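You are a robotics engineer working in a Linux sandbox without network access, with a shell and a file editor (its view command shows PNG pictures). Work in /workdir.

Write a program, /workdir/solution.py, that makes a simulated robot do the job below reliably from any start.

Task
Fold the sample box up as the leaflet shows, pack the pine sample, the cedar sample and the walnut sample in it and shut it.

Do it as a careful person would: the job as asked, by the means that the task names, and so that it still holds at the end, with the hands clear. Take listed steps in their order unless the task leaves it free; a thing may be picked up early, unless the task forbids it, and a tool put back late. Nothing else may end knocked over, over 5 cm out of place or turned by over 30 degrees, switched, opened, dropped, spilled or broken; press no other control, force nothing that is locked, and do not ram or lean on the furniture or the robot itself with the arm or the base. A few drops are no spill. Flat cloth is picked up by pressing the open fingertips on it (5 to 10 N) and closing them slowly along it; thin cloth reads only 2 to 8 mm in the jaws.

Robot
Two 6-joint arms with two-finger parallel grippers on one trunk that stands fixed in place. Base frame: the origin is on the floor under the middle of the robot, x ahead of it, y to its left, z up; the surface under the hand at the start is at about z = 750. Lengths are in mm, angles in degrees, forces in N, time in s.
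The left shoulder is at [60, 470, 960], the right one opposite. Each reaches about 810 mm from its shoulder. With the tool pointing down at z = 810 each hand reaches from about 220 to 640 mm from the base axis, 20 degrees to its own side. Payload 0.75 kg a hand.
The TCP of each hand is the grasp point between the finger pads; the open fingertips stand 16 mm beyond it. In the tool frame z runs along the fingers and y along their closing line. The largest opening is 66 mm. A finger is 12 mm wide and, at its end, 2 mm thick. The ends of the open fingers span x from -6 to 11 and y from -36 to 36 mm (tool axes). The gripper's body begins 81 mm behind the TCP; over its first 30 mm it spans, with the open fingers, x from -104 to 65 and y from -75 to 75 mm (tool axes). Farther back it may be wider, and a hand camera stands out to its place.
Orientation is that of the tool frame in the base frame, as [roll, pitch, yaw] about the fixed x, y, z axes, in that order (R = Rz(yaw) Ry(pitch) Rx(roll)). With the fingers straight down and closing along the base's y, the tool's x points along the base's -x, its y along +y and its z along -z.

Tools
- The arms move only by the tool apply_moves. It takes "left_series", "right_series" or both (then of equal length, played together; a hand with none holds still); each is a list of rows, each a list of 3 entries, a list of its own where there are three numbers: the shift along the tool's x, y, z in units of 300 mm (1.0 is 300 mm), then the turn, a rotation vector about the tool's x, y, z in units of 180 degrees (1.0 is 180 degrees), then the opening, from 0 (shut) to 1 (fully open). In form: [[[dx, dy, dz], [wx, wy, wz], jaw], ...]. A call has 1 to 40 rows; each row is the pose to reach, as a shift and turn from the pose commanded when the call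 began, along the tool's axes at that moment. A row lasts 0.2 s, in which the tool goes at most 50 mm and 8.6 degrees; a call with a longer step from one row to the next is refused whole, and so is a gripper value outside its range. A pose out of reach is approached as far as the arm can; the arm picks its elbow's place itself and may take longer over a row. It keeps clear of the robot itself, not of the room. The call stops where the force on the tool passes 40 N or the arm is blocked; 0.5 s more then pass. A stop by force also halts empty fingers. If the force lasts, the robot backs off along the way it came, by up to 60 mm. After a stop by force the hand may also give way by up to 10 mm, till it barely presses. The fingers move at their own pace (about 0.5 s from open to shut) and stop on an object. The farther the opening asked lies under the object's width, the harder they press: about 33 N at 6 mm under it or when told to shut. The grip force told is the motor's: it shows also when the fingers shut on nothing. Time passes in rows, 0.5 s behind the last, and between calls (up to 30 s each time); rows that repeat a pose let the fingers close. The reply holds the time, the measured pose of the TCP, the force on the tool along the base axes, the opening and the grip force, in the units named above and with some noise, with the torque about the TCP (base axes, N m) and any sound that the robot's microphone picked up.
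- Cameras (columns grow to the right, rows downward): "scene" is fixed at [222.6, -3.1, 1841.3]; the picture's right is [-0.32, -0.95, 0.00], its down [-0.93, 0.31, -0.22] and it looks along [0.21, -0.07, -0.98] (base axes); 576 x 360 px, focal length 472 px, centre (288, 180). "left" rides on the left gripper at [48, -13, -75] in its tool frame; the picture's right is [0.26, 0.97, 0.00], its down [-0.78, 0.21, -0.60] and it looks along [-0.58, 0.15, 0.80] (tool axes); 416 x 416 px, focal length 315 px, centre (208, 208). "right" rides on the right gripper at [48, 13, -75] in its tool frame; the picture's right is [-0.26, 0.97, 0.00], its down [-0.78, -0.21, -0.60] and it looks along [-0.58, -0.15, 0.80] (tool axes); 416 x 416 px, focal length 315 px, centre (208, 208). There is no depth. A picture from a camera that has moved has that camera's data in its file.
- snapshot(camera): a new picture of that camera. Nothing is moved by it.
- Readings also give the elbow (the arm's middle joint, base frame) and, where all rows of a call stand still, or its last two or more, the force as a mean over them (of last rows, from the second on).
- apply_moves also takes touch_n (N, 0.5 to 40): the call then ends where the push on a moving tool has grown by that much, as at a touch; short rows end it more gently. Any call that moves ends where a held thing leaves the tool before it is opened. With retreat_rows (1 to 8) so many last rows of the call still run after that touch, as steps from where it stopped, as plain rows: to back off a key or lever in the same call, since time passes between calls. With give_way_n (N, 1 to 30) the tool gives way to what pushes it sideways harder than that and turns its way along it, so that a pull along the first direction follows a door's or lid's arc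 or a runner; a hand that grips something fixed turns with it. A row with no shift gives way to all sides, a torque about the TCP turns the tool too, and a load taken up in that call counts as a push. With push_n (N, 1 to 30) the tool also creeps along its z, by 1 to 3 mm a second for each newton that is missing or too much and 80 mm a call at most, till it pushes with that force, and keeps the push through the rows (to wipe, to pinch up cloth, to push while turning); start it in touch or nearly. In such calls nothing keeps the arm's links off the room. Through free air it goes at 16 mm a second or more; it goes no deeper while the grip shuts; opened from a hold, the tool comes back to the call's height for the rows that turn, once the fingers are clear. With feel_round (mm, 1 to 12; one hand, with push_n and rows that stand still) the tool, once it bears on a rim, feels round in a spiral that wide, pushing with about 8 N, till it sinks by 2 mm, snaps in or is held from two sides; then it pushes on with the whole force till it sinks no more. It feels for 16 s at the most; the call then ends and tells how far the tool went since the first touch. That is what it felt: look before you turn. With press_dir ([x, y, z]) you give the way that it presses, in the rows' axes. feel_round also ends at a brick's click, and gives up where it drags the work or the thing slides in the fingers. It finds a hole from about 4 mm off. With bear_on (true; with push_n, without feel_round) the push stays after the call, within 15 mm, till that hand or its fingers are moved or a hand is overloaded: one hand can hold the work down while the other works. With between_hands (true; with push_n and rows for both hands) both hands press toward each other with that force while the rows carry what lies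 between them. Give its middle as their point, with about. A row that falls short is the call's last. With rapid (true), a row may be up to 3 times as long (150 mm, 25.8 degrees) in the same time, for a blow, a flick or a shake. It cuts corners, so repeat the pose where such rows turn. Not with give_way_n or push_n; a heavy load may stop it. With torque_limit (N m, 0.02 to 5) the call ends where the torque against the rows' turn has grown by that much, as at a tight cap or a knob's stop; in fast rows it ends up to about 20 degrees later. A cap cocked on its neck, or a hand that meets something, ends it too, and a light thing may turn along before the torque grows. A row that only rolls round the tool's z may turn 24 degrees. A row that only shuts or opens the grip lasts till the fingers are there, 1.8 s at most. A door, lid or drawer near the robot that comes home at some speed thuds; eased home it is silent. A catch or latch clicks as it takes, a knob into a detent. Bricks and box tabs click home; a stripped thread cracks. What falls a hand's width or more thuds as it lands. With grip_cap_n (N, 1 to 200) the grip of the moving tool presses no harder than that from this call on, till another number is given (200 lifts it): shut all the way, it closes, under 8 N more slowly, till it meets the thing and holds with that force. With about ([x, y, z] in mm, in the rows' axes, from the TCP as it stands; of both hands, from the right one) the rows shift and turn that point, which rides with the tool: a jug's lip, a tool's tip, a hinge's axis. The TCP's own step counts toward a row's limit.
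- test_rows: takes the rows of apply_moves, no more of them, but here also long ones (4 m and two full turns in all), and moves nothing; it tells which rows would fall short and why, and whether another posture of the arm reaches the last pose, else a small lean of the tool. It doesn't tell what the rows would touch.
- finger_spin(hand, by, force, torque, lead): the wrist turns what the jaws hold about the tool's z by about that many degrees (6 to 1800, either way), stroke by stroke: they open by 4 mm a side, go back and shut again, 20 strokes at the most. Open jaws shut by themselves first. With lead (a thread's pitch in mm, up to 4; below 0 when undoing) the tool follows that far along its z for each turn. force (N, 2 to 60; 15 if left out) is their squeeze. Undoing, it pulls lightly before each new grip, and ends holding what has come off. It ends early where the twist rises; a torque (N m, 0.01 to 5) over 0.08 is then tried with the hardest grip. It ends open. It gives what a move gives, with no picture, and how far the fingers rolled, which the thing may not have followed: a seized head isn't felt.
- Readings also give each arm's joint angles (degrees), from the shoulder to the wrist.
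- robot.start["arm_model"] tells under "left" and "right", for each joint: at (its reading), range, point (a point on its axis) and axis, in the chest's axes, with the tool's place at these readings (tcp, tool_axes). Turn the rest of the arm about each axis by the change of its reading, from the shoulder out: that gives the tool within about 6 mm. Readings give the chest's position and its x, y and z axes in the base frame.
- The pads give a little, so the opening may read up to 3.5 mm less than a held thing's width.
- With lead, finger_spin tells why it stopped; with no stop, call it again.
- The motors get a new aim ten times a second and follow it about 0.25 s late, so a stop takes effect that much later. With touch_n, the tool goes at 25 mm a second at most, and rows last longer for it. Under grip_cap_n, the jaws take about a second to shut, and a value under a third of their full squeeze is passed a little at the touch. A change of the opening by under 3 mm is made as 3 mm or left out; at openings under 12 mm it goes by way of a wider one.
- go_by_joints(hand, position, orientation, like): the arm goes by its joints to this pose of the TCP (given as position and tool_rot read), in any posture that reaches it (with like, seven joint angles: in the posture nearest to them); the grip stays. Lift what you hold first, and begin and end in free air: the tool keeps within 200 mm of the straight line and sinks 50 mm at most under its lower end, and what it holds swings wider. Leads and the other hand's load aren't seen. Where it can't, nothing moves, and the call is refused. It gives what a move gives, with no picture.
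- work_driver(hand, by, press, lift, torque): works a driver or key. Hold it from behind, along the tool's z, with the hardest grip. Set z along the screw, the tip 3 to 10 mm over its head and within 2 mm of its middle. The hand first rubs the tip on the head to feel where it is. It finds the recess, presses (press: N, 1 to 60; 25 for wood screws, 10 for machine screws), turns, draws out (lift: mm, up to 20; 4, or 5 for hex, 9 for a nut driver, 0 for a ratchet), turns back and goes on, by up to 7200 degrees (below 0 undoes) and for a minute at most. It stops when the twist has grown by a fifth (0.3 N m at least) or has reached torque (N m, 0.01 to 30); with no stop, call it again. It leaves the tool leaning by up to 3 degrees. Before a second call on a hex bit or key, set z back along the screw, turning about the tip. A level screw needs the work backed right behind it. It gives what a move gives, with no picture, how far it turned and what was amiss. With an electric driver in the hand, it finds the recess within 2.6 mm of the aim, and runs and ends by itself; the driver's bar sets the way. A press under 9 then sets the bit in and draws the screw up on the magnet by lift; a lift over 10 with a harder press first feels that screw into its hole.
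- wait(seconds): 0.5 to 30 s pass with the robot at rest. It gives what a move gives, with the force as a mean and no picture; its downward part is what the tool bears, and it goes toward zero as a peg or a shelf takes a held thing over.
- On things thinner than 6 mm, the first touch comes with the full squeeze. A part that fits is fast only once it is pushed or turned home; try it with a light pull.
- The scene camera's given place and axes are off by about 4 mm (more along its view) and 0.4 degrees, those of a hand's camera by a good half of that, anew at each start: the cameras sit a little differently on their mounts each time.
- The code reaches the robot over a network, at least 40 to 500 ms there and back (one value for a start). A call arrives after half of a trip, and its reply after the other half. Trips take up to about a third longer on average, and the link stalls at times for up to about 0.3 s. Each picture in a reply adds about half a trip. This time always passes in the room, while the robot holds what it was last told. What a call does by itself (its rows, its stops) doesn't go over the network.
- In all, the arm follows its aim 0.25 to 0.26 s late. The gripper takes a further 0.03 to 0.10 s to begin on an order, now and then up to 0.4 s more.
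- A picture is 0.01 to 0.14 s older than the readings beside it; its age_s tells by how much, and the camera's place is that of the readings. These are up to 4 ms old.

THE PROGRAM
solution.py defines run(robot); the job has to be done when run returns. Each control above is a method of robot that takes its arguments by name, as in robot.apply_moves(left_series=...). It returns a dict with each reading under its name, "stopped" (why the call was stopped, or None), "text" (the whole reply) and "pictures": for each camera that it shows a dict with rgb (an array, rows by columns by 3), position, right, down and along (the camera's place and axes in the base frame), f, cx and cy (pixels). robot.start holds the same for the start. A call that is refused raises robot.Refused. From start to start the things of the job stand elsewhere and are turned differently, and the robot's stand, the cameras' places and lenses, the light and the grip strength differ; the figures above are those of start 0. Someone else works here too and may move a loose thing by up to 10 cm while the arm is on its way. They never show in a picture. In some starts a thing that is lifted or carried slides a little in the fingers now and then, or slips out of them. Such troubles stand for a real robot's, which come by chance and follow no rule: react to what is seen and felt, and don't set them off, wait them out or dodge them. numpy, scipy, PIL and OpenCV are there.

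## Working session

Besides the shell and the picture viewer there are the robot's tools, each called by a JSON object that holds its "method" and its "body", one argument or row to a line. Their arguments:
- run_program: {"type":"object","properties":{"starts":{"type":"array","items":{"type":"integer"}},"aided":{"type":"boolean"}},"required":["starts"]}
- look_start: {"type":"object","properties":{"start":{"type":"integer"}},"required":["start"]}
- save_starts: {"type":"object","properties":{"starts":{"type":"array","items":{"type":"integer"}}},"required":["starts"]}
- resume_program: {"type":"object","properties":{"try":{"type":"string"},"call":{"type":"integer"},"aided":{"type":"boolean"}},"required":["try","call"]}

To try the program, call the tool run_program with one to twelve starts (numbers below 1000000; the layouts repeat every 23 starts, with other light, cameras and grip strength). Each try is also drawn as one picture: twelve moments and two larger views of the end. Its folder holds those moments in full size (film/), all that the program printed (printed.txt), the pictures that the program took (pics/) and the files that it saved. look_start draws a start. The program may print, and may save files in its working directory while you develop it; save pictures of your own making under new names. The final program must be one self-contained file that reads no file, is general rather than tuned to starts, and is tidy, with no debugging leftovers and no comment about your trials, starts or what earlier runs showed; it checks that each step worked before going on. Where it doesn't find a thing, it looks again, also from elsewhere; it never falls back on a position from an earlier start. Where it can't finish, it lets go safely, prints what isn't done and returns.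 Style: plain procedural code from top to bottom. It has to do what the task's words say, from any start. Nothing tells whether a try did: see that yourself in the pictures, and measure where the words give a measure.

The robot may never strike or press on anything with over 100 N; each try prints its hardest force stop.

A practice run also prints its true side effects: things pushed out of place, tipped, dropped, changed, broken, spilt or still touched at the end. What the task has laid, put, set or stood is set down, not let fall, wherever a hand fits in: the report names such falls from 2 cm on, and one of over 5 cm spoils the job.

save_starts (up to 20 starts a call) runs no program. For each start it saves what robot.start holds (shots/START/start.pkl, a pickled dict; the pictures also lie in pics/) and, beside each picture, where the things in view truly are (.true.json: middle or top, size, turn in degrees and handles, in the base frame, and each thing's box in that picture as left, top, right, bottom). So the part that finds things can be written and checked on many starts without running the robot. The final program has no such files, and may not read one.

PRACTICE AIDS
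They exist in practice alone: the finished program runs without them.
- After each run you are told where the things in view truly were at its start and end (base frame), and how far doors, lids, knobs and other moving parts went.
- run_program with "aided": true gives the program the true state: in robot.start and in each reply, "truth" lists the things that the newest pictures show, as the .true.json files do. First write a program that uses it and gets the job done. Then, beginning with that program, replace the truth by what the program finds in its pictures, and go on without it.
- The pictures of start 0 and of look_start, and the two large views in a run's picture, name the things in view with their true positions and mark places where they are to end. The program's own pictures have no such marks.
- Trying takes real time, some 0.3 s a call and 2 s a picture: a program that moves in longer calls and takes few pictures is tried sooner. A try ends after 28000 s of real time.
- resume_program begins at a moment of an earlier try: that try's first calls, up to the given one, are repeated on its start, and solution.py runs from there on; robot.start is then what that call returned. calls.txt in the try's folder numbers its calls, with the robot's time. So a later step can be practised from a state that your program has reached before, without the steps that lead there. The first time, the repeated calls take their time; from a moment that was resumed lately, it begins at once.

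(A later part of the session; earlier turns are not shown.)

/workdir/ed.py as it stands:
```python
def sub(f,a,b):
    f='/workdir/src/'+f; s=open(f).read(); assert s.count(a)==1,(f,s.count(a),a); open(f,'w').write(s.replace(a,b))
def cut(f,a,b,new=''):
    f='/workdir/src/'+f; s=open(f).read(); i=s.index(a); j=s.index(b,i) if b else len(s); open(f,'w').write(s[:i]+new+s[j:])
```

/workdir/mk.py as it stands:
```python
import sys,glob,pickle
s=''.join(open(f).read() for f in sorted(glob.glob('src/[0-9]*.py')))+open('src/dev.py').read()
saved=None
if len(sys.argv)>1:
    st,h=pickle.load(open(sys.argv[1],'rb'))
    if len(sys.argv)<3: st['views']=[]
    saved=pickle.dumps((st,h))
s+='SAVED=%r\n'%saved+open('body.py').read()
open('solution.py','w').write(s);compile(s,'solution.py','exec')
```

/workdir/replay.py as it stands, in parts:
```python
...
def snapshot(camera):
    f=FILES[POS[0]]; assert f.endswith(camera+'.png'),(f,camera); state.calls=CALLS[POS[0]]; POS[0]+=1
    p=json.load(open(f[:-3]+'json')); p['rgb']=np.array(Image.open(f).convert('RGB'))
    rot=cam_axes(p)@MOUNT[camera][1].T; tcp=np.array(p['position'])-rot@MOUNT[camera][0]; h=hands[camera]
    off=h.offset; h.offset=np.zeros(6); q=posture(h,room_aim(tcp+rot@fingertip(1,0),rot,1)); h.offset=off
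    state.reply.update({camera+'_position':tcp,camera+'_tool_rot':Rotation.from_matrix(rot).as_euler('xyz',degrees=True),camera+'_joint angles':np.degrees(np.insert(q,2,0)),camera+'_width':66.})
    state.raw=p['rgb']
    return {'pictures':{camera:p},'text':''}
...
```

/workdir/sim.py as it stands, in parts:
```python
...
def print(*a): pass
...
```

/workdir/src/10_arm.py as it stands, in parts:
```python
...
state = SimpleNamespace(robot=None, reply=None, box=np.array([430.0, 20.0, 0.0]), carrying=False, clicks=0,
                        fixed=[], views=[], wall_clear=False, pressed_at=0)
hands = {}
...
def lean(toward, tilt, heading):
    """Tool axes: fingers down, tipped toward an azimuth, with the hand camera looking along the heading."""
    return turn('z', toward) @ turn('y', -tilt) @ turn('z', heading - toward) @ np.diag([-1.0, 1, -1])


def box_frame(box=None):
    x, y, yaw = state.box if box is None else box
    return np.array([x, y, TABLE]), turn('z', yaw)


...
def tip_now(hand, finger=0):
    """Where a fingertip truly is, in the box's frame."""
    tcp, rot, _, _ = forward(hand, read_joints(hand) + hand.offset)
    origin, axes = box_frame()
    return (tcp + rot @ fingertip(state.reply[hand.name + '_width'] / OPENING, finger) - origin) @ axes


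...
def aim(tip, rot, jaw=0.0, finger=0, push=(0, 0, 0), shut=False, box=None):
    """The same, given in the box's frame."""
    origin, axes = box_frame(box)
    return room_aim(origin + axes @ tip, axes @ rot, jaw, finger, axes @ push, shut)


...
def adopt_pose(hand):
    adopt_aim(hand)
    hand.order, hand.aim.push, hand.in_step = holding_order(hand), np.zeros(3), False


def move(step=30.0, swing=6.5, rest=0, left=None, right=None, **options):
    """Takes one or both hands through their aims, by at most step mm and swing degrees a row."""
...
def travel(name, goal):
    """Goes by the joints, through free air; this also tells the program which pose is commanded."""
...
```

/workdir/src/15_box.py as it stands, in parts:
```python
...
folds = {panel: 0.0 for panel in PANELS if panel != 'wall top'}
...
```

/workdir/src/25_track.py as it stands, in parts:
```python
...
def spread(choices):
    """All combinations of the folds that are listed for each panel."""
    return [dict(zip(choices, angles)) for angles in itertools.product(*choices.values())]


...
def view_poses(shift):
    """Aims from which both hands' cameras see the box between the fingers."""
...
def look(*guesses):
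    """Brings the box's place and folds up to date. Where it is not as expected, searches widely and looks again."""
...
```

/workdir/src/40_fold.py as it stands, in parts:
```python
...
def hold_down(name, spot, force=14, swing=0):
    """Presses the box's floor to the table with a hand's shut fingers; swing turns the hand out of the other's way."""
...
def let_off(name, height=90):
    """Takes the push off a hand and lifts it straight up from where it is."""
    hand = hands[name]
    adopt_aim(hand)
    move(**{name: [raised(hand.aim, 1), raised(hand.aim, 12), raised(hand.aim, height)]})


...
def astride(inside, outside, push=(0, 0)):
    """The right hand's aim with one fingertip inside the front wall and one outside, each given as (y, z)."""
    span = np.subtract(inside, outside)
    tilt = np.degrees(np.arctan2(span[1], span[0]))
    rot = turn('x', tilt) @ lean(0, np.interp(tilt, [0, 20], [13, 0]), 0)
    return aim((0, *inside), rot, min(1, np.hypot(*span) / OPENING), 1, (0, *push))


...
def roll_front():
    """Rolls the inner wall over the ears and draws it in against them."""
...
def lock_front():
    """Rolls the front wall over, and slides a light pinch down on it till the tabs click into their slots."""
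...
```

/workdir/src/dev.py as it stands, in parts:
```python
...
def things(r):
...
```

```bash
cd /workdir && cat src/40_fold.py
```

```text
# ---------------------------------------------------------------- folding

def raised(goal, height):
    """The same aim higher up, without its push."""
    return room_aim(goal.tip + [0, 0, height], goal.rot, goal.jaw, goal.finger, shut=goal.shut)


def pause(seconds):
    call('wait', seconds=seconds)


def hold_down(name, spot, force=14, swing=0):
    """Presses the box's floor to the table with a hand's shut fingers; swing turns the hand out of the other's way."""
    rot = lean(-90, 24, swing - 90) if name == 'left' else lean(82, 35, swing + 82)
    goal = aim((*spot, 5), rot, push=(0, 0, -6))
    move(**{name: raised(goal, 95)})
    move(**{name: [raised(goal, 10), goal]}, step=20)
    bear(name, (0, 0, -force))


def bear(name, push):
    """Makes a hand that is in touch with the box push with this force from where it is."""
    hand = hands[name]
    hand.drag[:] = 0
    adopt_aim(hand)
    move(**{name: room_aim(hand.aim.tip, hand.aim.rot, hand.aim.jaw, 0, box_frame()[1] @ push, hand.aim.shut)})


def let_off(name, height=90):
    """Takes the push off a hand and lifts it straight up from where it is."""
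    hand = hands[name]
    adopt_aim(hand)
    move(**{name: [raised(hand.aim, 1), raised(hand.aim, 12), raised(hand.aim, height)]})


def rim_aim(name, crease, outward, rot):
    """For a panel that lies flat: makes aims for the outer finger by its distance out from the crease and height."""
    axes = turn('z', outward)
    finger = 1 if rot[:, 1] @ axes[:, 0] > 0 else -1
    corner = 4.7 * abs(rot[2, 0])

    def at(out, z, push=(0, 0), jaw=1.0):
        return aim([*crease, 0] + axes @ [out, 0, z + corner], rot, jaw, finger, axes @ [push[0], 0, push[1]])

    def where():
        out, _, z = (tip_now(hands[name], finger) - [*crease, 0]) @ axes
        return np.array([out, z - corner])
    return at, where


def prise(name, at, where, length, push, lift, top):
    """Lifts a panel that lies flat by the friction on its edge, so that it stays a little off the table."""
    def on_edge(angle):
        along, across = ray(angle)
        return at(*(along * length - across * 2), -push * along + across * lift * min(1, angle / 33))

    move(**{name: at(length + 8, 85)})
    move(**{name: [at(length + 8, 10), at(length + 8, 0, (0, -4))]}, step=20)
    move(**{name: [at(length, 0, (-4, -4)), at(length, 0, (-push, -3))]}, step=4, rest=1)
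    move(**{name: [on_edge(angle) for angle in np.linspace(5, top, 9)]}, rest=15)
    log('rim', where(), np.hypot(*where()))
    move(**{name: [at(*(ray(top * 0.7)[0] * length), (-4, 0)), at(length + 3, 20), at(length + 9, 12)]}, step=8)


def fold_side(side):
    """Raises the far (1) or near (-1) side and folds it over so far that it springs back to upright."""
    line, tilt = (5, 31) if side == 1 else (-25, 12)
    crease, outward = (86.5 * side, line), 90 - 90 * side
    at, where = rim_aim('left', crease, outward, turn('y', 13 * side) @ lean(-90, tilt, -90))
    over = rim_aim('left', crease, outward, turn('y', 10 * side) @ lean(-90, 33, -90))[0]

    def behind(angle):
        along, across = ray(angle)
        place = [0, 1.5] - across * 1.5 + (along * 51 - ray(76)[0] * 10 if angle < 76 else along * 41)
        push = ray(max(150, 90 + angle))[0] * np.interp(angle, [125, 150], [3, 10])
        return (at if angle < 85 else over)(*place, push, np.interp(angle, [50, 110], [1, 0.55]))

    move(left=aim((140 * side, 130, 110), lean(-90, tilt - 5, -90), 1))
    hold_down('right', (-40 if side == 1 else 46, line), swing=20 if side == 1 else 0)
    bear('right', (5 * side, 0, -21))
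    if folds[SIDES[side] + ' side'] < 14:
        prise('left', at, where, 51, 13, 7, 38)
    else:
        move(left=[at(59, 90), at(59, 12)], step=20)
    move(left=[at(59, 0, (0, -2)), at(49, 0, (-3, -1))], step=6)
    angle = 158
    move(left=[behind(a) for a in np.linspace(16, angle, 18)])
    for _ in range(4):
        out, z = where()
        reached = np.degrees(np.arctan2(z - 1.5, out) + 1.5 / np.hypot(out, z))
        log('angle', angle, reached)
        if reached > 154.5 + 1.5 * side:
            break
        angle += min(158 + 1.5 * side - reached, 8)
        move(left=behind(angle))
    pause(7)
    move(left=[over(-20, 38, jaw=0.55), over(-5, 44, jaw=0.55), over(12, 46, jaw=0.55), at(14, 90, jaw=0.55)], step=12)
    let_off('right')


def side_grip(name, side, jaw=None, z=22, roll=1):
    """A hand's aim for holding a side upright from above. At the near side it is rolled round, to leave room."""
    toward = -90 * hands[name].sign
    tilt = {('left', 1): 30, ('left', -1): 19, ('right', 1): 35, ('right', -1): 22}[name, side]
    rot = turn('y', 1 if side == 1 else -4) @ lean(toward, tilt, toward * side * roll)
    out = 25 * np.cos(np.radians(folds[SIDES[side] + ' side'])) if jaw else 2
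    y = 46 if name == 'left' else -76 if folds[SIDES[side] + ' front ear'] < 30 else -46
    return aim((side * (86.5 + out), y, z), rot, jaw or 0.045, shut=not jaw)


def take_side(name, side):
    """Takes hold of a side and presses the box down by it."""
    if side == -1:
        move(**{name: side_grip(name, side, 0.65, 150, 0)}, swing=8)
    move(**{name: side_grip(name, side, 0.65, 95)}, swing=8)
    move(**{name: side_grip(name, side, 0.65)}, step=20)
    settle(name)
    move(**{name: side_grip(name, side)}, rest=2)
    check_grip(name)
    bear(name, (0, 0, -14))


def check_grip(name):
    if not 0.7 < state.reply[name + '_width'] < 14:
        raise Trouble('the %s hand missed the card' % name)


def leave_side(name, side):
    bear(name, (0, 0, 0))
    move(**{name: side_grip(name, side, 0.5)}, rest=2)
    move(**{name: side_grip(name, side, 0.5, 95)}, step=20)


def fold_ear(side, end):
    """Holds a side upright, and pushes its back (1) or front (-1) ear in so far that it springs back to square."""
    name, holder = ('left', 'right')[::end]
    wall, ear = SIDES[side] + ' side', '%s %s ear' % (SIDES[side], ENDS[end])
    tilt = {(1, 1): 22, (-1, 1): 7, (1, -1): 32, (-1, -1): 16}[side, end]
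    rot = lean(-90 * end, tilt, -90 * end)
    outer = 1 if rot[0, 1] * side > 0 else -1

    def behind(angle, gap):
        rolled = turn('y', side * np.interp(angle, [50, 120], [14, -5])) @ rot
        place = on_panel(ear, (np.interp(angle, [45, 110], [99, 116]) * side, 127 * end, -gap), angle)
        return aim(place, rolled, np.interp(angle, [100, 135], [0.8, 0]), outer)

    take_side(holder, side)
    folds[wall] = 86
    move(**{name: raised(behind(folds[ear], 14), 70)})
    move(**{name: behind(folds[ear], 14)}, step=20)
    move(**{name: [behind(a, np.interp(a, [0, 90], [0, 5])) for a in np.linspace(folds[ear], 158, 15)]})
    pause(7)
    away = [aim(on_panel(ear, (116 * side, 127 * end, -gap), angle), rot) for angle, gap in ((110, 6), (75, 10))]
    move(**{name: [behind(140, 5), *away, raised(away[-1], 60)]}, step=15)
    leave_side(holder, side)


def astride(inside, outside, push=(0, 0)):
    """The right hand's aim with one fingertip inside the front wall and one outside, each given as (y, z)."""
    span = np.subtract(inside, outside)
    tilt = np.degrees(np.arctan2(span[1], span[0]))
    rot = turn('x', tilt) @ lean(0, np.interp(tilt, [0, 20], [13, 0]), 0)
    return aim((0, *inside), rot, min(1, np.hypot(*span) / OPENING), 1, (0, *push))


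def raise_front():
    """Takes the inner wall by its faces, and lifts the front wall by it."""
    at, where = rim_aim('right', (0, -146), -90, lean(90, 16, 0))
    hold_down('left', (0, 68))
    bear('left', (0, -4, -20))
    prise('right', at, where, 52, 10, 5, 60)

    def under(wall, bend, jaw, lift=0, shut=False):
        place = on_panel('inner wall', (0, -165, 0), {'front wall': wall, 'inner wall': bend / 2})
        push = lift * np.array([0, *ray(90 - wall)[0]])
        return aim(place, lean(90, max(15, 90 - wall - bend), 0), jaw, -1, push, shut)

    rot = lean(90, 35, 0)
    move(right=[aim((0, -210, 7), rot, 0.7, -1), aim((0, -170, 8), rot, 0.7, -1), under(0, 55, 0.7)], step=10)
    move(right=under(0, 55, 0.3))
    move(right=under(0, 55, 0.045, shut=True), rest=2)
    check_grip('right')
    move(right=[under(a, min(55, 75 - a), 0.045, 4, True) for a in range(5, 46, 5)])
    move(right=under(45, 30, 0.6, 2), rest=1)
    move(right=[under(a, 30, 1, 2) for a in (55, 65, 75)] + [under(86, 30, 1, 1), under(88, 55, 1, 1)], step=8)
    pause(5)
    move(right=[under(70, 40, 1)] + [aim((0, -135, z), lean(90, 15, 0), 1, -1) for z in (75, 125)], step=15)
    let_off('left')


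def roll_front():
    """Rolls the inner wall over the ears and draws it in against them."""
    rot = lean(90, 25, 0)
    if folds['inner wall'] < 35:
        move(right=[aim((0, y, z), rot, 1, 1) for y, z in ((-172, 125), (-172, 70))])
        move(right=[aim((0, y, z), rot, 1, 1, (0, 1, -1))
                    for y, z in ((-138, 62), (-118, 69), (-100, 74), (-86, 75), (-74, 72))], step=8)
        move(right=[aim((0, y, z), rot, 1, 1, (0, 0, -3)) for y, z in ((-67, 64), (-63, 54))], step=6)
        move(right=astride((-61, 44), (-104, 24), (0, -4)), step=6)
    else:
        move(right=[astride((-130, 150), (-175, 102)), astride((-112, 95), (-157, 47))])
        move(right=[astride((-88, 76), (-131, 26)), astride((-54, 74), (-97, 24), (2, 0)),
                    astride((-50, 58), (-96, 22), (2, -2)), astride((-57, 42), (-96, 21), (0, -3))], step=8)
    move(right=[astride((-63, 31), (-97, 20), (-1, -5)), astride((-66, 18), (-97, 18), (0, -3)),
                astride((-63, 9), (-99, 14), (0, -1))], step=5, rest=1)
    move(right=[astride((-72, 10), (-97, 13)), astride((-80, 11), (-95, 13))], step=4, rest=1)


def pinch(z, force=0, tilt=13):
    """The right hand's aim for pinching the rolled front wall at a height, and pushing it down."""
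    return aim((0, -88, z), lean(0, tilt, 0), 0.14, 0, (0, 0, -force), True)


def lock_front():
    """Rolls the front wall over, and slides a light pinch down on it till the tabs click into their slots."""
    hold_down('left', (0, 74), 20)
    roll_front()
    for grip in (12, 15):
        move(right=astride((-80, 21), (-95, 22)), step=5, grip_cap_n=200)
        settle('right', within=3, tries=2)
        move(right=pinch(21), rest=2)
        move(right=pinch(21), rest=5, grip_cap_n=grip)
        move(right=[pinch(19, grip), pinch(11, grip * 1.3)], step=1.5, rest=4)
        bear('right', (0, 0, 0))
        log('clicks', state.clicks)
        if state.clicks > 1:
            break
        move(right=astride((-80, 11), (-95, 12)), rest=2)
    if state.clicks < 2:
        press_beside_pinch()
    move(right=astride((-74, 14), (-102, 14)), rest=2, grip_cap_n=200)
    let_off('left', 75)
    move(right=[astride((-60, 40), (-112, 34)), astride((-60, 100), (-120, 80))], step=15)


def press_beside_pinch():
    """Keeps the tabs over their slots with a light pinch, while the left hand presses on the wall's top."""
    move(right=aim((0, -88, 18), lean(0, 0, 0), 0.23), grip_cap_n=200)
    settle('right', within=2, tries=2)
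    move(right=pinch(18, 0, 0), rest=2)
    move(right=pinch(18, 0, 0), rest=5, grip_cap_n=9)
    let_off('left', 75)
    x, y, _ = tip_now(hands['right'])
    top = aim((x - 63, y + 4, 54), lean(-5, 42, -90), push=(0, 0, -4))
    way = [aim((-60, 30, 90), lean(0, 28, -90)), aim((x - 66, -40, 72), top.rot)]
    move(left=[*way, raised(top, 12)])
    settle('left')
    move(left=top, step=4)
    bear('left', (0, 0, -25))
    move(right=[pinch(16, 8, 0), pinch(11, 10, 0)], step=2, rest=10)
    bear('right', (0, 0, 0))
    let_off('left', 25)
    move(left=[*way[::-1], aim((0, 130, 100), lean(-90, 24, -90))])


def press_home(y, force):
    """Presses on the box's top near its front: on the rolled wall, or on the lid behind it."""
    top = aim((0, y, 54), lean(0, 15, 90), push=(0, 0, -4))
    move(right=[raised(top, 60), raised(top, 12)], swing=8)
    settle('right')
    move(right=top, step=4)
    state.pressed_at = tip_now(hands['right'])[2]
    bear('right', (0, 0, -force))
    pause(7)
    state.pressed_at = tip_now(hands['right'])[2]
    let_off('right', 50)
```

```bash
cd /workdir && cat src/70_run.py && cat src/30_cal.py
```

```text
# ---------------------------------------------------------------- the job

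def back_off():
    """Lets go, draws the fingers back along their length and lifts them."""
    state.carrying = False
    low = [name for name, hand in hands.items() if tip_now(hand)[2] < 200]
    for name in low * 3:
        if name in low:
            hand = hands[name]
            adopt_aim(hand)
            tip, rot, jaw = hand.aim.tip, hand.aim.rot, min(1, state.reply[name + '_width'] / OPENING + 0.2)
            back = [room_aim(tip - rot[:, 2] * 45 + [0, 0, up], rot, jaw) for up in (0, 70)]
            try:
                move(**{name: room_aim(tip, rot, jaw)}, rest=2, grip_cap_n=200)
                move(**{name: back}, step=12)
                low.remove(name)
            except Trouble as trouble:
                print('backing off: %s' % trouble)


def work(what, done, step, place, *guesses, tries=5):
    """Does a step, and looks at what came of it, until it is done."""
    for _ in range(tries):
        if done():
            return
        state.step = what  # dev
        try:
            if place is not None:
                place_box(place)
            step()
        except Trouble as trouble:
            print('%s: %s' % (what, trouble))
            back_off()
        look(*guesses)
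    if not done():
        raise Trouble('%s did not work' % what)


def set_up():
    for name in hands:
        travel(name, aside(name))
    for _ in range(3):
        find_blank()
        if calibrate():
            look()
            return
        for hand in hands.values():
            hand.offset, hand.mount = np.zeros(6), np.zeros(6)
            adopt_aim(hand)
    raise Trouble('the pictures of the flat box did not agree')


def fold_tray():
    for side, name in SIDES.items():
        wall, ears = name + ' side', ['%s %s ear' % (name, end) for end in ENDS.values()]
        work('raising the ' + wall, lambda: folds[wall] > 79, lambda: fold_side(side), TRAY_PLACE,
             spread({wall: range(0, 131, 3)}), *[spread({ear: range(-60, 16, 3)}) for ear in ears])
    for end in ENDS:
        for side in (-1, 1):
            wall, ear = SIDES[side] + ' side', '%s %s ear' % (SIDES[side], ENDS[end])
            work('folding the ' + ear, lambda: folds[ear] > 76, lambda: fold_ear(side, end), TRAY_PLACE,
                 spread({wall: range(45, 111, 3)}), spread({ear: range(-60, 161, 3)}))
    work('raising the front wall', lambda: folds['front wall'] > 33, raise_front, TRAY_PLACE,
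         spread({'front wall': range(0, 91, 5), 'inner wall': range(0, 46, 5)}))
    state.clicks = 0
    work('locking the front wall', is_locked, lock_front, TRAY_PLACE,
         spread({'front wall': range(30, 96, 5), 'inner wall': range(15, 91, 5)}))
    state.fixed = ['far side', 'near side', 'far front ear', 'near front ear', 'front wall', 'inner wall']
    folds.update(dict.fromkeys(state.fixed, 90.0))
    look()
    seat_front()


def seat_front():
    """Presses the rolled wall down so that its tabs sit deep; the finger has to stay on top of it."""
    state.pressed_at = 0
    work('pressing the front wall home', lambda: state.pressed_at > 45, lambda: press_home(-85, 28), None)


def is_locked():
    """The front wall is locked when both tabs have clicked, or when it stays rolled in without a hand."""
    return state.clicks > 1 or min(folds['front wall'], folds['inner wall']) > 85


def fold_lid():
    wall = {'back wall': range(0, 65, 3)}
    work('raising the lid', lambda: folds['back wall'] > 25, raise_lid, TRAY_PLACE,
         spread({**wall, 'lid': range(0, 37, 4)}))
    state.fixed.append('lid')
    for side, name in SIDES.items():
        wing = name + ' wing'
        work('folding the ' + wing, lambda: folds[wing] > 82, lambda: fold_wing(side), WING_PLACES[side],
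             spread({**wall, wing: (0, 88), 'flap': (-20, 0)}), spread({wing: range(-8, 121, 4)}),
             spread({'flap': range(-32, 33, 4)}))
    work('folding the flap', lambda: folds['flap'] > 42, fold_flap, PACK_PLACE,
         spread({**wall, 'flap': (-20, 0, 30, 58)}), spread({'flap': range(-32, 101, 4)}))
    seat_front()


def is_packed(wood):
    """Whether a sample lies in its part of the box, clear of where the wings and the flap come down."""
    piece = find_sample(wood)
    if piece.perch is not None:
        return False
    middle, reach = in_box_frame(piece)
    log('packed', wood, middle, reach, piece.scale)
    return abs(middle[0] - 1.2 * SLOTS[wood]) < 16 and np.all(np.abs(middle - [0, 6]) + reach < [79, 80])


def pack_samples():
    """Packs one sample after another, and then makes sure that all three still lie in their places."""
    for wood, slot in [*SLOTS.items()] * 2:
        work('packing the %s sample' % wood, lambda: is_packed(wood), lambda: pack(find_sample(wood), slot), PACK_PLACE,
             tries=9)


def is_level():
    """Whether the lid lies level, judged by the slope at which its print looks the same to both hands' cameras."""
    face = np.stack([*np.meshgrid(np.arange(-76.0, 77), np.arange(150.0, 310)), np.zeros((160, 153))], -1)
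    slopes, matches = np.arange(-10, 30, 0.5), []
    for slope in slopes:
        points, prints = on_panel('lid', face, {'back wall': 88, 'lid': 92 - slope}), []
        for view in state.views:
            light = np.float32(sample(view.light, project(view, camera_of(view), points)))
            prints.append(cv2.GaussianBlur(light, (0, 0), 1) - cv2.GaussianBlur(light, (0, 0), 5))
        matches.append(cv2.matchTemplate(prints[0], prints[1][:, 5:-5], cv2.TM_CCORR_NORMED).max())
    log('level', max(matches), slopes[np.argmax(matches)])
    return max(matches) > 0.6 and slopes[np.argmax(matches)] < 3


def shut_box():
    state.fixed = [panel for panel in folds if panel not in ('back wall', 'lid')]
    lid = spread({'back wall': range(4, 96, 6), 'lid': range(8, 96, 6), 'flap': (0, 60, 86)})
    work('shutting the lid', lambda: folds['back wall'] + folds['lid'] > 162 and folds['flap'] > 35, shut_lid,
         PACK_PLACE, lid, tries=6)
    work('pressing the lid home', is_level, lambda: press_home(-72, 12), None, lid)


def run(robot):
    state.robot, state.reply = robot, robot.start
    for name in ('left', 'right'):
        hands[name] = make_hand(name, robot.start)
        adopt_pose(hands[name])
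    stages = [('finding the blank', set_up), ('folding the tray', fold_tray), ('folding the lid', fold_lid),
              ('packing the samples', pack_samples), ('shutting the box', shut_box)]
    for index, (_, stage) in enumerate(stages):
        try:
            stage()
        except Trouble as trouble:
            back_off()
            print('Stopped, as %s. Not done: %s.' % (trouble, ', '.join(what for what, _ in stages[index:])))
            return
    print('The box is folded, packed and shut.')


# ---------------------------------------------------------------- finding and placing the blank

def aside(name):
    sign = hands[name].sign
    return room_aim([330, 400 * sign, 960], lean(0, 0, -20 * sign), 1.0)


def place_from(view, camera):
    """Sets the box's place so that the view, which was matched from the given camera pose, agrees with the arm."""
    seen = camera_of(view)
    yaw = np.degrees(rotvec(seen[1] @ camera[1].T)[2])
    shift = box_frame()[1] @ (seen[0] - turn('z', yaw) @ camera[0])
    start = state.box + [shift[0], shift[1], yaw]
    state.box = least_squares(lambda box: line_misses(view, camera_of(view, box), view.lines), start,
                              loss='cauchy', f_scale=2).x


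def find_blank():
    """Finds the flat blank anywhere before the robot, from another viewpoint if need be."""
    for name, target, heading in (('left', (440, 60), -80), ('left', (440, 140), -10), ('right', (440, -20), 10),
                                  ('right', (440, 40), 80)):
        move(**{name: view_aim(name, target, 420, lean(heading, 0, heading))}, step=40, swing=8)
        view = take_view(name)
        camera = lock_on_blank(view, 170, range(-60, 61, 3))
        log('blank', view.tries, state.box)
        if camera:
            place_from(view, camera)
            return
        move(**{name: aside(name)}, step=40, swing=8)
    raise Trouble('the flat box was not found')


def calibrate():
    """Looks at the flat blank with each hand from several postures, and so learns the arms' errors.

    Tells whether the pictures agree with one another; the last one shows that the blank has stayed in its place.
    """
    postures = (330, -50, 5, -90), (280, 20, 35, -140), (280, 130, 12, -50), (300, -50, 5, 0), (280, -110, 35, 40)
    views = []
    for name, spot, count in (('left', 140, 5), ('right', -60, 5), ('left', 140, 1)):
        sign = hands[name].sign
        origin, axes = box_frame()
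        target = np.clip((origin + axes[:, 1] * spot)[:2], [390, -200], [460, 200])
        for distance, toward, tilt, heading in postures[:count]:
            rot = lean(toward * sign, tilt, heading * sign)
            move(**{name: view_aim(name, target, distance, rot)}, step=40, swing=8)
            view = take_view(name)
            if lock_on_blank(view, 60, range(-12, 13, 2)):
                views.append(view)
            log('lock', view.tries, len(views))
        move(**{name: aside(name)}, step=40, swing=8)
    if len(views) < 9:
        return False
    solve_arms(views)
    for view in views:
        view.lines = find_lines(view, camera_of(view), 2.5)
    solve_arms(views)
    log('calibration', [round(share_matched(view, camera_of(view), view.lines), 2) for view in views])
    log([(np.degrees(h.offset), h.mount[:3], np.degrees(h.mount[3:])) for h in hands.values()], state.box)
    return all(share_matched(view, camera_of(view), view.lines) > 0.52 for view in views)


def slide_box(new):
    """Presses on the lid and the floor with both hands and draws the box toward a new place."""
    floor = -60 if folds['far side'] < 20 else -30

    def spots(left, right, force=0, box=None):
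        return dict(left=aim((0, 200, left), lean(-70, 0, -70), 1, push=(0, 0, -force), box=box),
                    right=aim((0, floor, right), lean(70, 25, 70), 1, push=(0, 0, -force), box=box))

    beyond = state.box + (new - state.box) / 0.8
    move(**spots(100, 100))
    move(**spots(40, 40))
    move(**spots(-2, 0, 3), step=10)
    left, right = [tip_now(hand)[2] for hand in hands.values()]
    move(**spots(left, right, 5, beyond), step=6, swing=2)
    move(**spots(100, 100, 0, beyond), step=15)
    state.box = np.array(new, float)


def place_box(place):
    """Brings the box to a place where both hands reach the parts that are folded next."""
    for slack in [(10, 12, 4)] + [(6, 6, 2.5)] * 4 + [(10, 12, 4)] * 4:
        miss = place - state.box
        if np.all(np.abs(miss) < slack):
            return
        if state.fixed:
            shift_box(place)
        else:
            slide_box(state.box + miss * min(1, 60 / np.linalg.norm(miss * [1, 1, 3])))
        look()
    raise Trouble('the box could not be slid into place')


TRAY_PLACE = np.array([416.0, 86, 0])
WING_PLACES = {1: np.array([407.0, 60, 10]), -1: np.array([410.0, 35, -14])}
PACK_PLACE = np.array([396.0, 40, 0])
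SLOTS = {'pine': 38, 'cedar': -38, 'walnut': 0}
```

```bash
cd /workdir && ls -t runs | head -8; for r in $(ls -t runs | head -3); do echo == $r; cat runs/$r/printed.txt | cut -c1-200 | head -30; done; cat src/15_box.py | head -70
```

```text
134_start570
132_start570
132_start573
132_start569
132_start577
132_start595
132_start574
132_start567
== 134_start570
179 start r [ -29. -199.  275.] [  37. -199.  267.] [-12 -10  -6] w66.0 46.6 5.3 29.9 nan nan 88.8 96.3 box [1.3 1.8 0.6] c 0
184 roll_ r [   1. -173.   69.] [   2. -233.   41.] [1 0 3] w66.0 46.3 5.3 29.8 86.1 89.4 88.8 96.3 box [2.3 0.8 0.6] c 0
186 roll_ r [  3. -79.  71.] [   3. -138.   43.] [ -9 -11   4] w65.6 90.6 11.5 42.5 86.1 89.4 91.1 96.3 box [2.3 0.8 0.6] c 0
188 roll_ r [  5. -65.  57.] [   5. -124.   29.] [ -7 -10   6] w66.0 90.7 33.9 63.1 86.0 89.4 94.8 96.3 box [2.3 0.8 0.6] c 0
190 roll_ r [  4. -65.  46.] [   4. -108.   26.] [-6 -8  7] w48.1 90.6 37.5 81.5 86.0 89.4 91.4 96.3 box [2.3 0.8 0.6] c 0
192 roll_ r [  1. -67.  29.] [   1. -101.   18.] [-6 -8  4] w35.9 88.6 35.4 110.4 86.5 89.5 89.4 91.4 box [2.3 0.8 0.6] c 0
194 roll_ r [ -3. -64.  17.] [ -3. -95.  17.] [ -6 -11   3] w30.5 89.4 32.4 118.0 86.7 89.5 89.5 91.0 box [2.3 0.8 0.6] c 0
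196 roll_ r [ -2. -62.   8.] [ -2. -98.  13.] [ -7 -14   1] w36.6 88.0 24.5 115.2 87.0 89.5 89.4 91.0 box [2.3 0.8 0.6] c 0
198 roll_ r [ -5. -69.   7.] [ -5. -96.  11.] [ 5 12 -6] w28.0 90.0 19.2 129.5 87.2 89.5 89.6 90.7 box [ 0.3 -0.2 -0.4] c 0
== 132_start570
Stopped, as locking the front wall did not work. Not done: folding the tray, folding the lid, packing the samples, shutting the box.
== 132_start573
Stopped, as raising the near side did not work. Not done: folding the tray, folding the lid, packing the samples, shutting the box.


# ---------------------------------------------------------------- the box

# panel: (the panel that it hangs on, the direction in which it lies when flat, how far out its crease runs)
PANELS = {
    'far side': ('floor', 0, 86.5), 'near side': ('floor', 180, 86.5),
    'far front ear': ('far side', -90, 88), 'near front ear': ('near side', -90, 88),
    'far back ear': ('far side', 90, 88), 'near back ear': ('near side', 90, 88),
    'front wall': ('floor', -90, 91.5), 'wall top': ('front wall', -90, 142.6), 'inner wall': ('wall top', -90, 149.5),
    'back wall': ('floor', 90, 91.5), 'lid': ('back wall', 90, 142.6), 'flap': ('lid', 90, 316),
    'far wing': ('lid', 0, 81.6), 'near wing': ('lid', 180, 81.6)}
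SIDES = {1: 'far', -1: 'near'}
ENDS = {1: 'back', -1: 'front'}

# how far each panel is folded, in degrees; the narrow wall top is taken to be folded as far as the inner wall
folds = {panel: 0.0 for panel in PANELS if panel != 'wall top'}


def ray(angle):
    """Unit vectors along and across a direction in a plane."""
    along = np.array([np.cos(np.radians(angle)), np.sin(np.radians(angle))])
    return along, np.array([-along[1], along[0]])


def all_frames(angles):
    """For each panel, the shift and turn that take its points from the flat blank to their place in the box's frame."""
    frames = {'floor': (np.zeros(3), np.eye(3))}
    for panel, (parent, outward, distance) in PANELS.items():
        out, axis = ray(outward)
        angle = np.radians(angles.get(panel, angles['inner wall']))
        hinge, fold = np.array([*out * distance, 1.5]), spin(np.array([*-axis, 0]) * angle)
        origin, axes = frames[parent]
        frames[panel] = origin + axes @ (hinge - fold @ hinge), axes @ fold
    return frames


def panel_frame(panel, angles):
    return all_frames(angles)[panel]


def on_panel(panel, point, angle=None):
    """Where a point of the flat blank is; angle, a number for this panel or a dict for several, overrides the folds."""
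    changes = angle if isinstance(angle, dict) else {} if angle is None else {panel: angle}
    origin, axes = panel_frame(panel, {**folds, **changes})
    return origin + np.asarray(point, float) @ axes.T
```

```bash
cd /workdir && cat > tmp/e1.py <<'EOF'
from ed import *
sub('src/40_fold.py', """((-138, 62), (-118, 69), (-100, 74), (-86, 75), (-74, 72))], step=8)
        move(right=[aim((0, y, z), rot, 1, 1, (0, 0, -3)) for y, z in ((-67, 64), (-63, 54))], step=6)
        move(right=astride((-61, 44), (-104, 24), (0, -4)), step=6)
""", """((-138, 62), (-118, 69), (-100, 72), (-88, 71), (-79, 67))], step=8)
        move(right=[aim((0, y, z), rot, 1, 1, (0, 1, -4)) for y, z in ((-75, 61), (-72, 55))], step=4)
        move(right=aim((0, -69, 49), rot, 0.8, 1, (0, 1, -5)), step=4)
        move(right=astride((-65, 41), (-104, 23), (0, -5)), step=4)
""")
EOF
PYTHONPATH=. python3 tmp/e1.py && python3 mk.py runs/132_start570/state_176.pkl
```

```text
Traceback (most recent call last):
  File "/workdir/tmp/e1.py", line 2, in <module>
    sub('src/40_fold.py', """((-138, 62), (-118, 69), (-100, 74), (-86, 75), (-74, 72))], step=8)
    ~~~^^^^^^^^^^^^^^^^^^^^^^^^^^^^^^^^^^^^^^^^^^^^^^^^^^^^^^^^^^^^^^^^^^^^^^^^^^^^^^^^^^^^^^^^^^
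            move(right=[aim((0, y, z), rot, 1, 1, (0, 0, -3)) for y, z in ((-67, 64), (-63, 54))], step=6)
            ^^^^^^^^^^^^^^^^^^^^^^^^^^^^^^^^^^^^^^^^^^^^^^^^^^^^^^^^^^^^^^^^^^^^^^^^^^^^^^^^^^^^^^^^^^^^^^
    ...<4 lines>...
            move(right=astride((-65, 41), (-104, 23), (0, -5)), step=4)
            ^^^^^^^^^^^^^^^^^^^^^^^^^^^^^^^^^^^^^^^^^^^^^^^^^^^^^^^^^^^
    """)
    ^^^^
  File "/workdir/ed.py", line 2, in sub
    f='/workdir/src/'+f; s=open(f).read(); assert s.count(a)==1,(f,s.count(a),a); open(f,'w').write(s.replace(a,b))
                           ~~~~^^^
FileNotFoundError: [Errno 2] No such file or directory: '/workdir/src/src/40_fold.py'
```

{"method": "resume_program", "body": {
  "try": "132_start570",
  "call": 176,
  "aided": true
}}

```text
start 570: the program ran to its end; ended at 406 s after 22 calls; force stops 0; side effects: sample box is still touched; sample box roll is still touched; sample box inner is still touched; picture: runs/135_start570/film.png
truly, at the start (base frame, mm): sample box middle [420.0, 11.0, 751.0], turned -22.0 degrees; pine sample middle [316.0, -256.0, 763.0], turned -90.0 degrees; sample box inside top [420.0, 13.0, 753.0], turned -22.0 degrees; cedar sample middle [536.0, -317.0, 763.0], turned -87.0 degrees; walnut sample middle [613.0, -306.0, 763.0], turned -107.0 degrees; sample box inner wall middle [354.0, -151.0, 751.0], turned to 0.0 degrees (shut 90.0, open 0.0); sample box right front ear middle [480.0, -140.0, 751.0], turned to -0.0 degrees (shut 90.0, open 0.0); sample box wall top middle [365.0, -124.0, 751.0], turned to -0.0 degrees (shut 90.0, open 0.0); sample box left side middle [315.0, 53.0, 751.0], turned to 0.0 degrees (shut 90.0, open 0.0); sample box front wall middle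 [376.0, -98.0, 751.0], turned to -0.0 degrees (shut 90.0, open 0.0); sample box left front ear middle [272.0, -56.0, 751.0], turned to -0.0 degrees (shut 90.0, open 0.0); sample box left back ear middle [359.0, 161.0, 751.0], turned to 0.0 degrees (shut 90.0, open 0.0); sample box back wall middle [463.0, 120.0, 751.0], turned to -0.0 degrees (shut 90.0, open 0.0); sample box right side middle [524.0, -31.0, 751.0], turned to 0.0 degrees (shut 90.0, open 0.0); sample box left lid wing middle [412.0, 265.0, 751.0], turned to 0.0 degrees (shut 90.0, open 0.0); sample box right back ear middle [567.0, 78.0, 751.0], turned to 0.0 degrees (shut 90.0, open 0.0)
truly, at the end (base frame, mm): sample box middle [421.0, 84.0, 752.0], turned 1.0 degrees; pine sample middle [316.0, -256.0, 763.0], turned -90.0 degrees; sample box inside top [421.0, 86.0, 753.0], turned 1.0 degrees; cedar sample middle [536.0, -317.0, 763.0], turned -87.0 degrees; walnut sample middle [613.0, -306.0, 763.0], turned -107.0 degrees; sample box front wall middle [423.0, -15.0, 777.0], turned to 73.6 degrees (shut 90.0, open 0.0); sample box wall top middle [423.0, -22.0, 804.0], turned to 14.3 degrees (shut 90.0, open 0.0); sample box inner wall middle [423.0, 3.0, 814.0], turned to 77.7 degrees (shut 90.0, open 0.0); sample box back wall middle [419.0, 202.0, 751.0], turned to 0.3 degrees (shut 90.0, open 0.0); sample box left front ear middle [364.0, -6.0, 779.0], turned to 88.8 degrees (shut 90.0, open 0.0); sample box left back ear middle [360.0, 169.0, 778.0], turned to 95.0 degrees (shut 90.0, open 0.0); sample box right front ear middle [480.0, -2.0, 778.0], turned to 90.9 degrees (shut 90.0, open 0.0); sample box right back ear middle [478.0, 171.0, 777.0], turned to 95.3 degrees (shut 90.0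, open 0.0); sample box left side middle [333.0, 83.0, 777.0], turned to 87.2 degrees (shut 90.0, open 0.0); sample box right side middle [508.0, 86.0, 777.0], turned to 89.5 degrees (shut 90.0, open 0.0); sample box lid middle [417.0, 313.0, 752.0], turned to -0.2 degrees (shut 90.0, open 0.0)
truly, parts that move: sample box inner wall turns from 90 (shut) to 0 (open) degrees: 0 at the start, 0 to 120.6 on the way, 77.7 at the end; sample box right front ear turns from 90 (shut) to 0 (open) degrees: -0 at the start, -0 to 96.3 on the way, 90.9 at the end; sample box wall top turns from 90 (shut) to 0 (open) degrees: -0 at the start, -0 to 35.2 on the way, 14.3 at the end; sample box left side turns from 90 (shut) to 0 (open) degrees: 0 at the start, 0 to 87.2 on the way, 87.2 at the end; sample box front wall turns from 90 (shut) to 0 (open) degrees: -0 at the start, -0 to 90.7 on the way, 73.6 at the end; sample box left front ear turns from 90 (shut) to 0 (open) degrees: -0 at the start, -0 to 94.9 on the way, 88.8 at the end; sample box left back ear turns from 90 (shut) to 0 (open) degrees: 0 at the start, 0 to 95 on the way, 95 at the end; sample box back wall turns from 90 (shut) to 0 (open) degrees: -0 at the start, -0 to 0.3 on the way, 0.3 at the end
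179 start r [ -29. -200.  274.] [  37. -199.  266.] [-13 -10  -6] w66.0 46.6 5.3 29.9 nan nan 88.8 96.3 box [1.3 1.8 0.6] c 0
184 roll_ r [   2. -173.   69.] [   2. -233.   41.] [1 0 3] w66.0 46.2 5.3 29.8 86.1 89.4 88.8 96.3 box [1.3 0.8 0.6] c 0
186 roll_ r [  3. -79.  71.] [   2. -138.   44.] [-7 -9  4] w65.6 90.6 10.8 40.8 86.1 89.4 90.7 96.3 box [1.3 1.8 0.6] c 0
188 roll_ r [  5. -65.  57.] [   4. -125.   29.] [ -6 -10   7] w66.0 90.7 31.5 63.6 86.0 89.4 94.9 96.3 box [1.3 1.8 0.6] c 0
190 roll_ r [  4. -64.  46.] [   4. -107.   26.] [-6 -8  6] w48.1 90.5 35.2 84.4 86.0 89.4 91.3 96.3 box [1.3 1.8 0.6] c 0
192 roll_ r [  1. -67.  29.] [   0. -101.   18.] [-6 -7  4] w35.8 88.7 32.6 113.1 86.6 89.5 89.4 91.4 box [1.3 1.8 0.6] c 0
194 roll_ r [ -3. -64.  17.] [ -3. -94.  17.] [ -7 -11   2] w30.5 89.5 29.5 120.6 86.9 89.5 89.5 91.0 box [1.3 1.8 0.6] c 0
196 roll_ r [ -1. -63.   9.] [  -1. -102.   14.] [ -9 -15   2] w38.8 83.2 9.8 75.0 87.2 89.5 88.9 90.9 box [2.3 1.8 0.6] c 0
198 roll_ r [  0. -73.   8.] [  -0. -110.   13.] [ 1  2 -5] w37.2 73.6 14.3 77.7 87.2 89.5 88.8 90.9 box [2.3 1.8 0.6] c 0
```

```bash
cd /workdir && sed -i "s#'src/40_fold.py'#'40_fold.py'#" tmp/e1.py && PYTHONPATH=. python3 tmp/e1.py && python3 mk.py runs/132_start570/state_176.pkl
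```

```text
(no output)
```

{"method": "resume_program", "body": {
  "try": "132_start570",
  "call": 176,
  "aided": true
}}

```text
start 570: the program ran to its end; ended at 410 s after 25 calls; force stops 0; side effects: sample box is still touched; sample box front is still touched; sample box inner is still touched; picture: runs/136_start570/film.png
truly, at the start (base frame, mm): sample box middle [420.0, 11.0, 751.0], turned -22.0 degrees; pine sample middle [316.0, -256.0, 763.0], turned -90.0 degrees; sample box inside top [420.0, 13.0, 753.0], turned -22.0 degrees; cedar sample middle [536.0, -317.0, 763.0], turned -87.0 degrees; walnut sample middle [613.0, -306.0, 763.0], turned -107.0 degrees; sample box inner wall middle [354.0, -151.0, 751.0], turned to 0.0 degrees (shut 90.0, open 0.0); sample box right front ear middle [480.0, -140.0, 751.0], turned to -0.0 degrees (shut 90.0, open 0.0); sample box wall top middle [365.0, -124.0, 751.0], turned to -0.0 degrees (shut 90.0, open 0.0); sample box left side middle [315.0, 53.0, 751.0], turned to 0.0 degrees (shut 90.0, open 0.0); sample box front wall middle [376.0, -98.0, 751.0], turned to -0.0 degrees (shut 90.0, open 0.0); sample box left front ear middle [272.0, -56.0, 751.0], turned to -0.0 degrees (shut 90.0, open 0.0); sample box left back ear middle [359.0, 161.0, 751.0], turned to 0.0 degrees (shut 90.0, open 0.0); sample box back wall middle [463.0, 120.0, 751.0], turned to -0.0 degrees (shut 90.0, open 0.0); sample box right side middle [524.0, -31.0, 751.0], turned to 0.0 degrees (shut 90.0, open 0.0); sample box left lid wing middle [412.0, 265.0, 751.0], turned to 0.0 degrees (shut 90.0, open 0.0); sample box right back ear middle [567.0, 78.0, 751.0], turned to 0.0 degrees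 (shut 90.0, open 0.0)
truly, at the end (base frame, mm): sample box middle [421.0, 84.0, 751.0], turned 1.0 degrees; pine sample middle [316.0, -256.0, 763.0], turned -90.0 degrees; sample box inside top [421.0, 86.0, 753.0], turned 1.0 degrees; cedar sample middle [536.0, -317.0, 763.0], turned -87.0 degrees; walnut sample middle [613.0, -306.0, 763.0], turned -107.0 degrees; sample box inner wall middle [423.0, 3.0, 780.0], turned to 101.7 degrees (shut 90.0, open 0.0); sample box front wall middle [423.0, -7.0, 777.0], turned to 90.3 degrees (shut 90.0, open 0.0); sample box wall top middle [423.0, -4.0, 804.0], turned to 70.7 degrees (shut 90.0, open 0.0); sample box back wall middle [419.0, 201.0, 752.0], turned to 0.4 degrees (shut 90.0, open 0.0); sample box left front ear middle [366.0, -5.0, 777.0], turned to 89.8 degrees (shut 90.0, open 0.0); sample box left back ear middle [361.0, 169.0, 777.0], turned to 95.0 degrees (shut 90.0, open 0.0); sample box right front ear middle [481.0, -2.0, 777.0], turned to 91.1 degrees (shut 90.0, open 0.0); sample box right back ear middle [478.0, 171.0, 777.0], turned to 95.3 degrees (shut 90.0, open 0.0); sample box left side middle [335.0, 82.0, 777.0], turned to 89.6 degrees (shut 90.0, open 0.0); sample box right side middle [508.0, 86.0, 777.0], turned to 89.6 degrees (shut 90.0, open 0.0); sample box lid middle [417.0, 313.0, 752.0], turned to -0.4 degrees (shut 90.0, open 0.0)
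truly, parts that move: sample box inner wall turns from 90 (shut) to 0 (open) degrees: 0 at the start, 0 to 101.7 on the way, 101.7 at the end; sample box right front ear turns from 90 (shut) to 0 (open) degrees: -0 at the start, -0 to 97.1 on the way, 91.1 at the end; sample box wall top turns from 90 (shut) to 0 (open) degrees: -0 at the start, -0 to 93.6 on the way, 70.7 at the end; sample box left side turns from 90 (shut) to 0 (open) degrees: 0 at the start, 0 to 89.6 on the way, 89.6 at the end; sample box front wall turns from 90 (shut) to 0 (open) degrees: -0 at the start, -0 to 90.8 on the way, 90.3 at the end; sample box left front ear turns from 90 (shut) to 0 (open) degrees: -0 at the start, -0 to 95.8 on the way, 89.8 at the end; sample box left back ear turns from 90 (shut) to 0 (open) degrees: 0 at the start, 0 to 95 on the way, 95 at the end; sample box back wall turns from 90 (shut) to 0 (open) degrees: -0 at the start, -0 to 1 on the way, 0.4 at the end
179 start r [ -29. -200.  274.] [  37. -199.  266.] [-13 -10  -6] w66.0 46.6 5.3 29.9 nan nan 88.8 96.3 box [1.3 1.8 0.6] c 0
184 roll_ r [   1. -172.   69.] [   1. -232.   41.] [1 0 3] w66.0 46.5 5.3 29.8 86.1 89.4 88.8 96.3 box [1.3 1.8 0.6] c 0
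186 roll_ r [  1. -82.  68.] [   2. -141.   40.] [ -9 -11   5] w65.7 90.6 11.5 41.8 86.1 89.4 91.4 96.3 box [1.3 1.8 0.6] c 0
188 roll_ r [  3. -72.  59.] [   3. -132.   30.] [ -8 -10   8] w66.0 90.8 34.2 58.3 86.0 89.4 95.8 97.1 box [1.3 1.8 0.6] c 0
190 roll_ r [  3. -70.  53.] [   3. -118.   30.] [-6 -8  8] w53.4 90.6 48.7 60.8 86.0 89.4 92.5 96.5 box [1.3 1.8 0.6] c 0
192 roll_ r [  1. -67.  42.] [   1. -106.   24.] [-5 -7  6] w43.5 90.1 67.5 60.8 86.9 89.4 93.2 96.2 box [1.3 1.8 0.6] c 0
194 roll_ r [  0. -66.  27.] [   0. -100.   17.] [-6 -8  4] w35.6 87.8 83.5 61.9 88.7 89.5 89.4 90.0 box [1.3 1.8 0.6] c 0
196 roll_ r [ -2. -65.  18.] [ -2. -95.  18.] [ -7 -12   4] w30.1 88.4 90.0 61.6 89.2 89.5 89.5 89.5 box [1.3 1.8 0.6] c 0
198 roll_ r [ -1. -61.  11.] [ -1. -97.  16.] [-1 -2  3] w36.5 88.6 90.9 58.8 89.5 89.5 89.5 89.5 box [1.3 1.8 0.6] c 0
201 roll_ r [  1. -79.  12.] [  1. -95.  14.] [-1 -2 -1] w16.2 90.3 70.6 101.7 89.6 89.6 89.8 91.1 box [2.3 1.8 0.6] c 0
```

```bash
cd /workdir
cat > tmp/e2.py <<'EOF'
from ed import *
cut('40_fold.py', "def roll_front():", "    move(right=[astride((-63, 31)", '''def roll_front():
    """Rolls the inner wall over the ears and draws it in against them.

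    The finger presses close to the narrow wall top, so that both of its creases give.
    """
    rot = lean(90, 25, 0)
    if folds['inner wall'] < 35:
        move(right=[aim((0, y, z), rot, 1, 1) for y, z in ((-172, 125), (-172, 70))])
        move(right=[aim((0, y, z), rot, 1, 1, (0, 1, -1))
                    for y, z in ((-138, 62), (-118, 69), (-100, 72), (-88, 71), (-80, 66))], step=8)
        move(right=[aim((0, -76, 60), rot, 1, 1, (0, 1, -4)), aim((0, -73, 54), rot, 1, 1, (0, 1, -4)),
                    aim((0, -70, 48), rot, 0.8, 1, (0, 1, -5)), astride((-65, 41), (-104, 23), (0, -5))], step=4)
    else:
        move(right=[astride((-130, 150), (-175, 102)), astride((-112, 95), (-157, 47))])
        move(right=[astride((-88, 76), (-131, 26)), astride((-75, 72), (-98, 37), (2, 0))], step=8)
        move(right=[astride((-77, 61), (-97, 31), (2, -4)), astride((-74, 53), (-97, 26), (2, -6)),
                    astride((-70, 47), (-97, 24), (1, -6)), astride((-65, 40), (-97, 22), (0, -5))], step=4)
''')
EOF
PYTHONPATH=. python3 tmp/e2.py && sed -n '/^def roll_front/,/^def pinch/p' src/40_fold.py
cat > body.py <<'EOF'
def job():
    state.verbose=False
    for m in hands: adopt_pose(hands[m]); travel(m,view_poses(0)[m])
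    M=move; state.clicks=0; n=[0]
    def show(tag):
        T=things(state.robot.snapshot(camera='scene'))
        if not all(k in T for k in('front wall','wall top','inner wall','sample box')): T.update(things(state.robot.snapshot(camera='right')))
        a={k:T.get(k,{}).get('now',np.nan) for k in('front wall','wall top','inner wall','left front ear','right front ear')}; b=T.get('sample box')
        F=lambda n:(np.array(state.reply[n+'_force'])@box_frame()[1]).round().astype(int)
        print(state.calls,tag[:5],'r',tip_now(hands['right'],1).round()[1:],tip_now(hands['right'],-1).round()[1:],F('right'),*a.values(),'box',np.array([*b['centre'][:2],b['yaw']])-state.box if b else '','c',state.clicks)
    def spy(**k):
        who=sys._getframe(1).f_code.co_name
        if who=='roll_front' and isinstance(k['right'],list) and len(k['right'])==4:
            for g in k['right']: M(**{**k,'right':g,'rest':0}); show(who)
            return
        M(**k)
        if who=='roll_front' and len(k['right'])<4: show(who)
    globals().update(move=spy)
    if BAD:
        hold_down('left', (0, 74), 20); rot = lean(90, 25, 0)
        move(right=[aim((0, y, z), rot, 1, 1) for y, z in ((-172, 125), (-172, 70))])
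        move(right=[aim((0, y, z), rot, 1, 1, (0, 1, -1)) for y, z in ((-138, 62), (-118, 69), (-100, 74), (-86, 75), (-74, 72))], step=8)
        move(right=[aim((0, y, z), rot, 1, 1, (0, 0, -3)) for y, z in ((-67, 64), (-63, 54))], step=6)
        move(right=astride((-61, 44), (-104, 24), (0, -4)), step=6)
        move(right=[astride((-63, 31), (-97, 20), (-1, -5)), astride((-66, 18), (-97, 18), (0, -3)), astride((-63, 9), (-99, 14), (0, -1))], step=5, rest=1)
        move(right=astride((-74, 14), (-102, 14)), rest=2, grip_cap_n=200)
        let_off('left', 75)
        move(right=[astride((-60, 40), (-112, 34)), astride((-60, 100), (-120, 80))], step=15)
        look(spread({'front wall': range(30, 96, 5), 'inner wall': range(15, 91, 5)}))
    show('start'); print(folds['front wall'],folds['inner wall']); lock_front(); show('end')
BAD=1
EOF
python3 mk.py runs/132_start570/state_176.pkl
```

```text
def roll_front():
    """Rolls the inner wall over the ears and draws it in against them.

    The finger presses close to the narrow wall top, so that both of its creases give.
    """
    rot = lean(90, 25, 0)
    if folds['inner wall'] < 35:
        move(right=[aim((0, y, z), rot, 1, 1) for y, z in ((-172, 125), (-172, 70))])
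        move(right=[aim((0, y, z), rot, 1, 1, (0, 1, -1))
                    for y, z in ((-138, 62), (-118, 69), (-100, 72), (-88, 71), (-80, 66))], step=8)
        move(right=[aim((0, -76, 60), rot, 1, 1, (0, 1, -4)), aim((0, -73, 54), rot, 1, 1, (0, 1, -4)),
                    aim((0, -70, 48), rot, 0.8, 1, (0, 1, -5)), astride((-65, 41), (-104, 23), (0, -5))], step=4)
    else:
        move(right=[astride((-130, 150), (-175, 102)), astride((-112, 95), (-157, 47))])
        move(right=[astride((-88, 76), (-131, 26)), astride((-75, 72), (-98, 37), (2, 0))], step=8)
        move(right=[astride((-77, 61), (-97, 31), (2, -4)), astride((-74, 53), (-97, 26), (2, -6)),
                    astride((-70, 47), (-97, 24), (1, -6)), astride((-65, 40), (-97, 22), (0, -5))], step=4)
    move(right=[astride((-63, 31), (-97, 20), (-1, -5)), astride((-66, 18), (-97, 18), (0, -3)),
                astride((-63, 9), (-99, 14), (0, -1))], step=5, rest=1)
    move(right=[astride((-72, 10), (-97, 13)), astride((-80, 11), (-95, 13))], step=4, rest=1)


def pinch(z, force=0, tilt=13):
```

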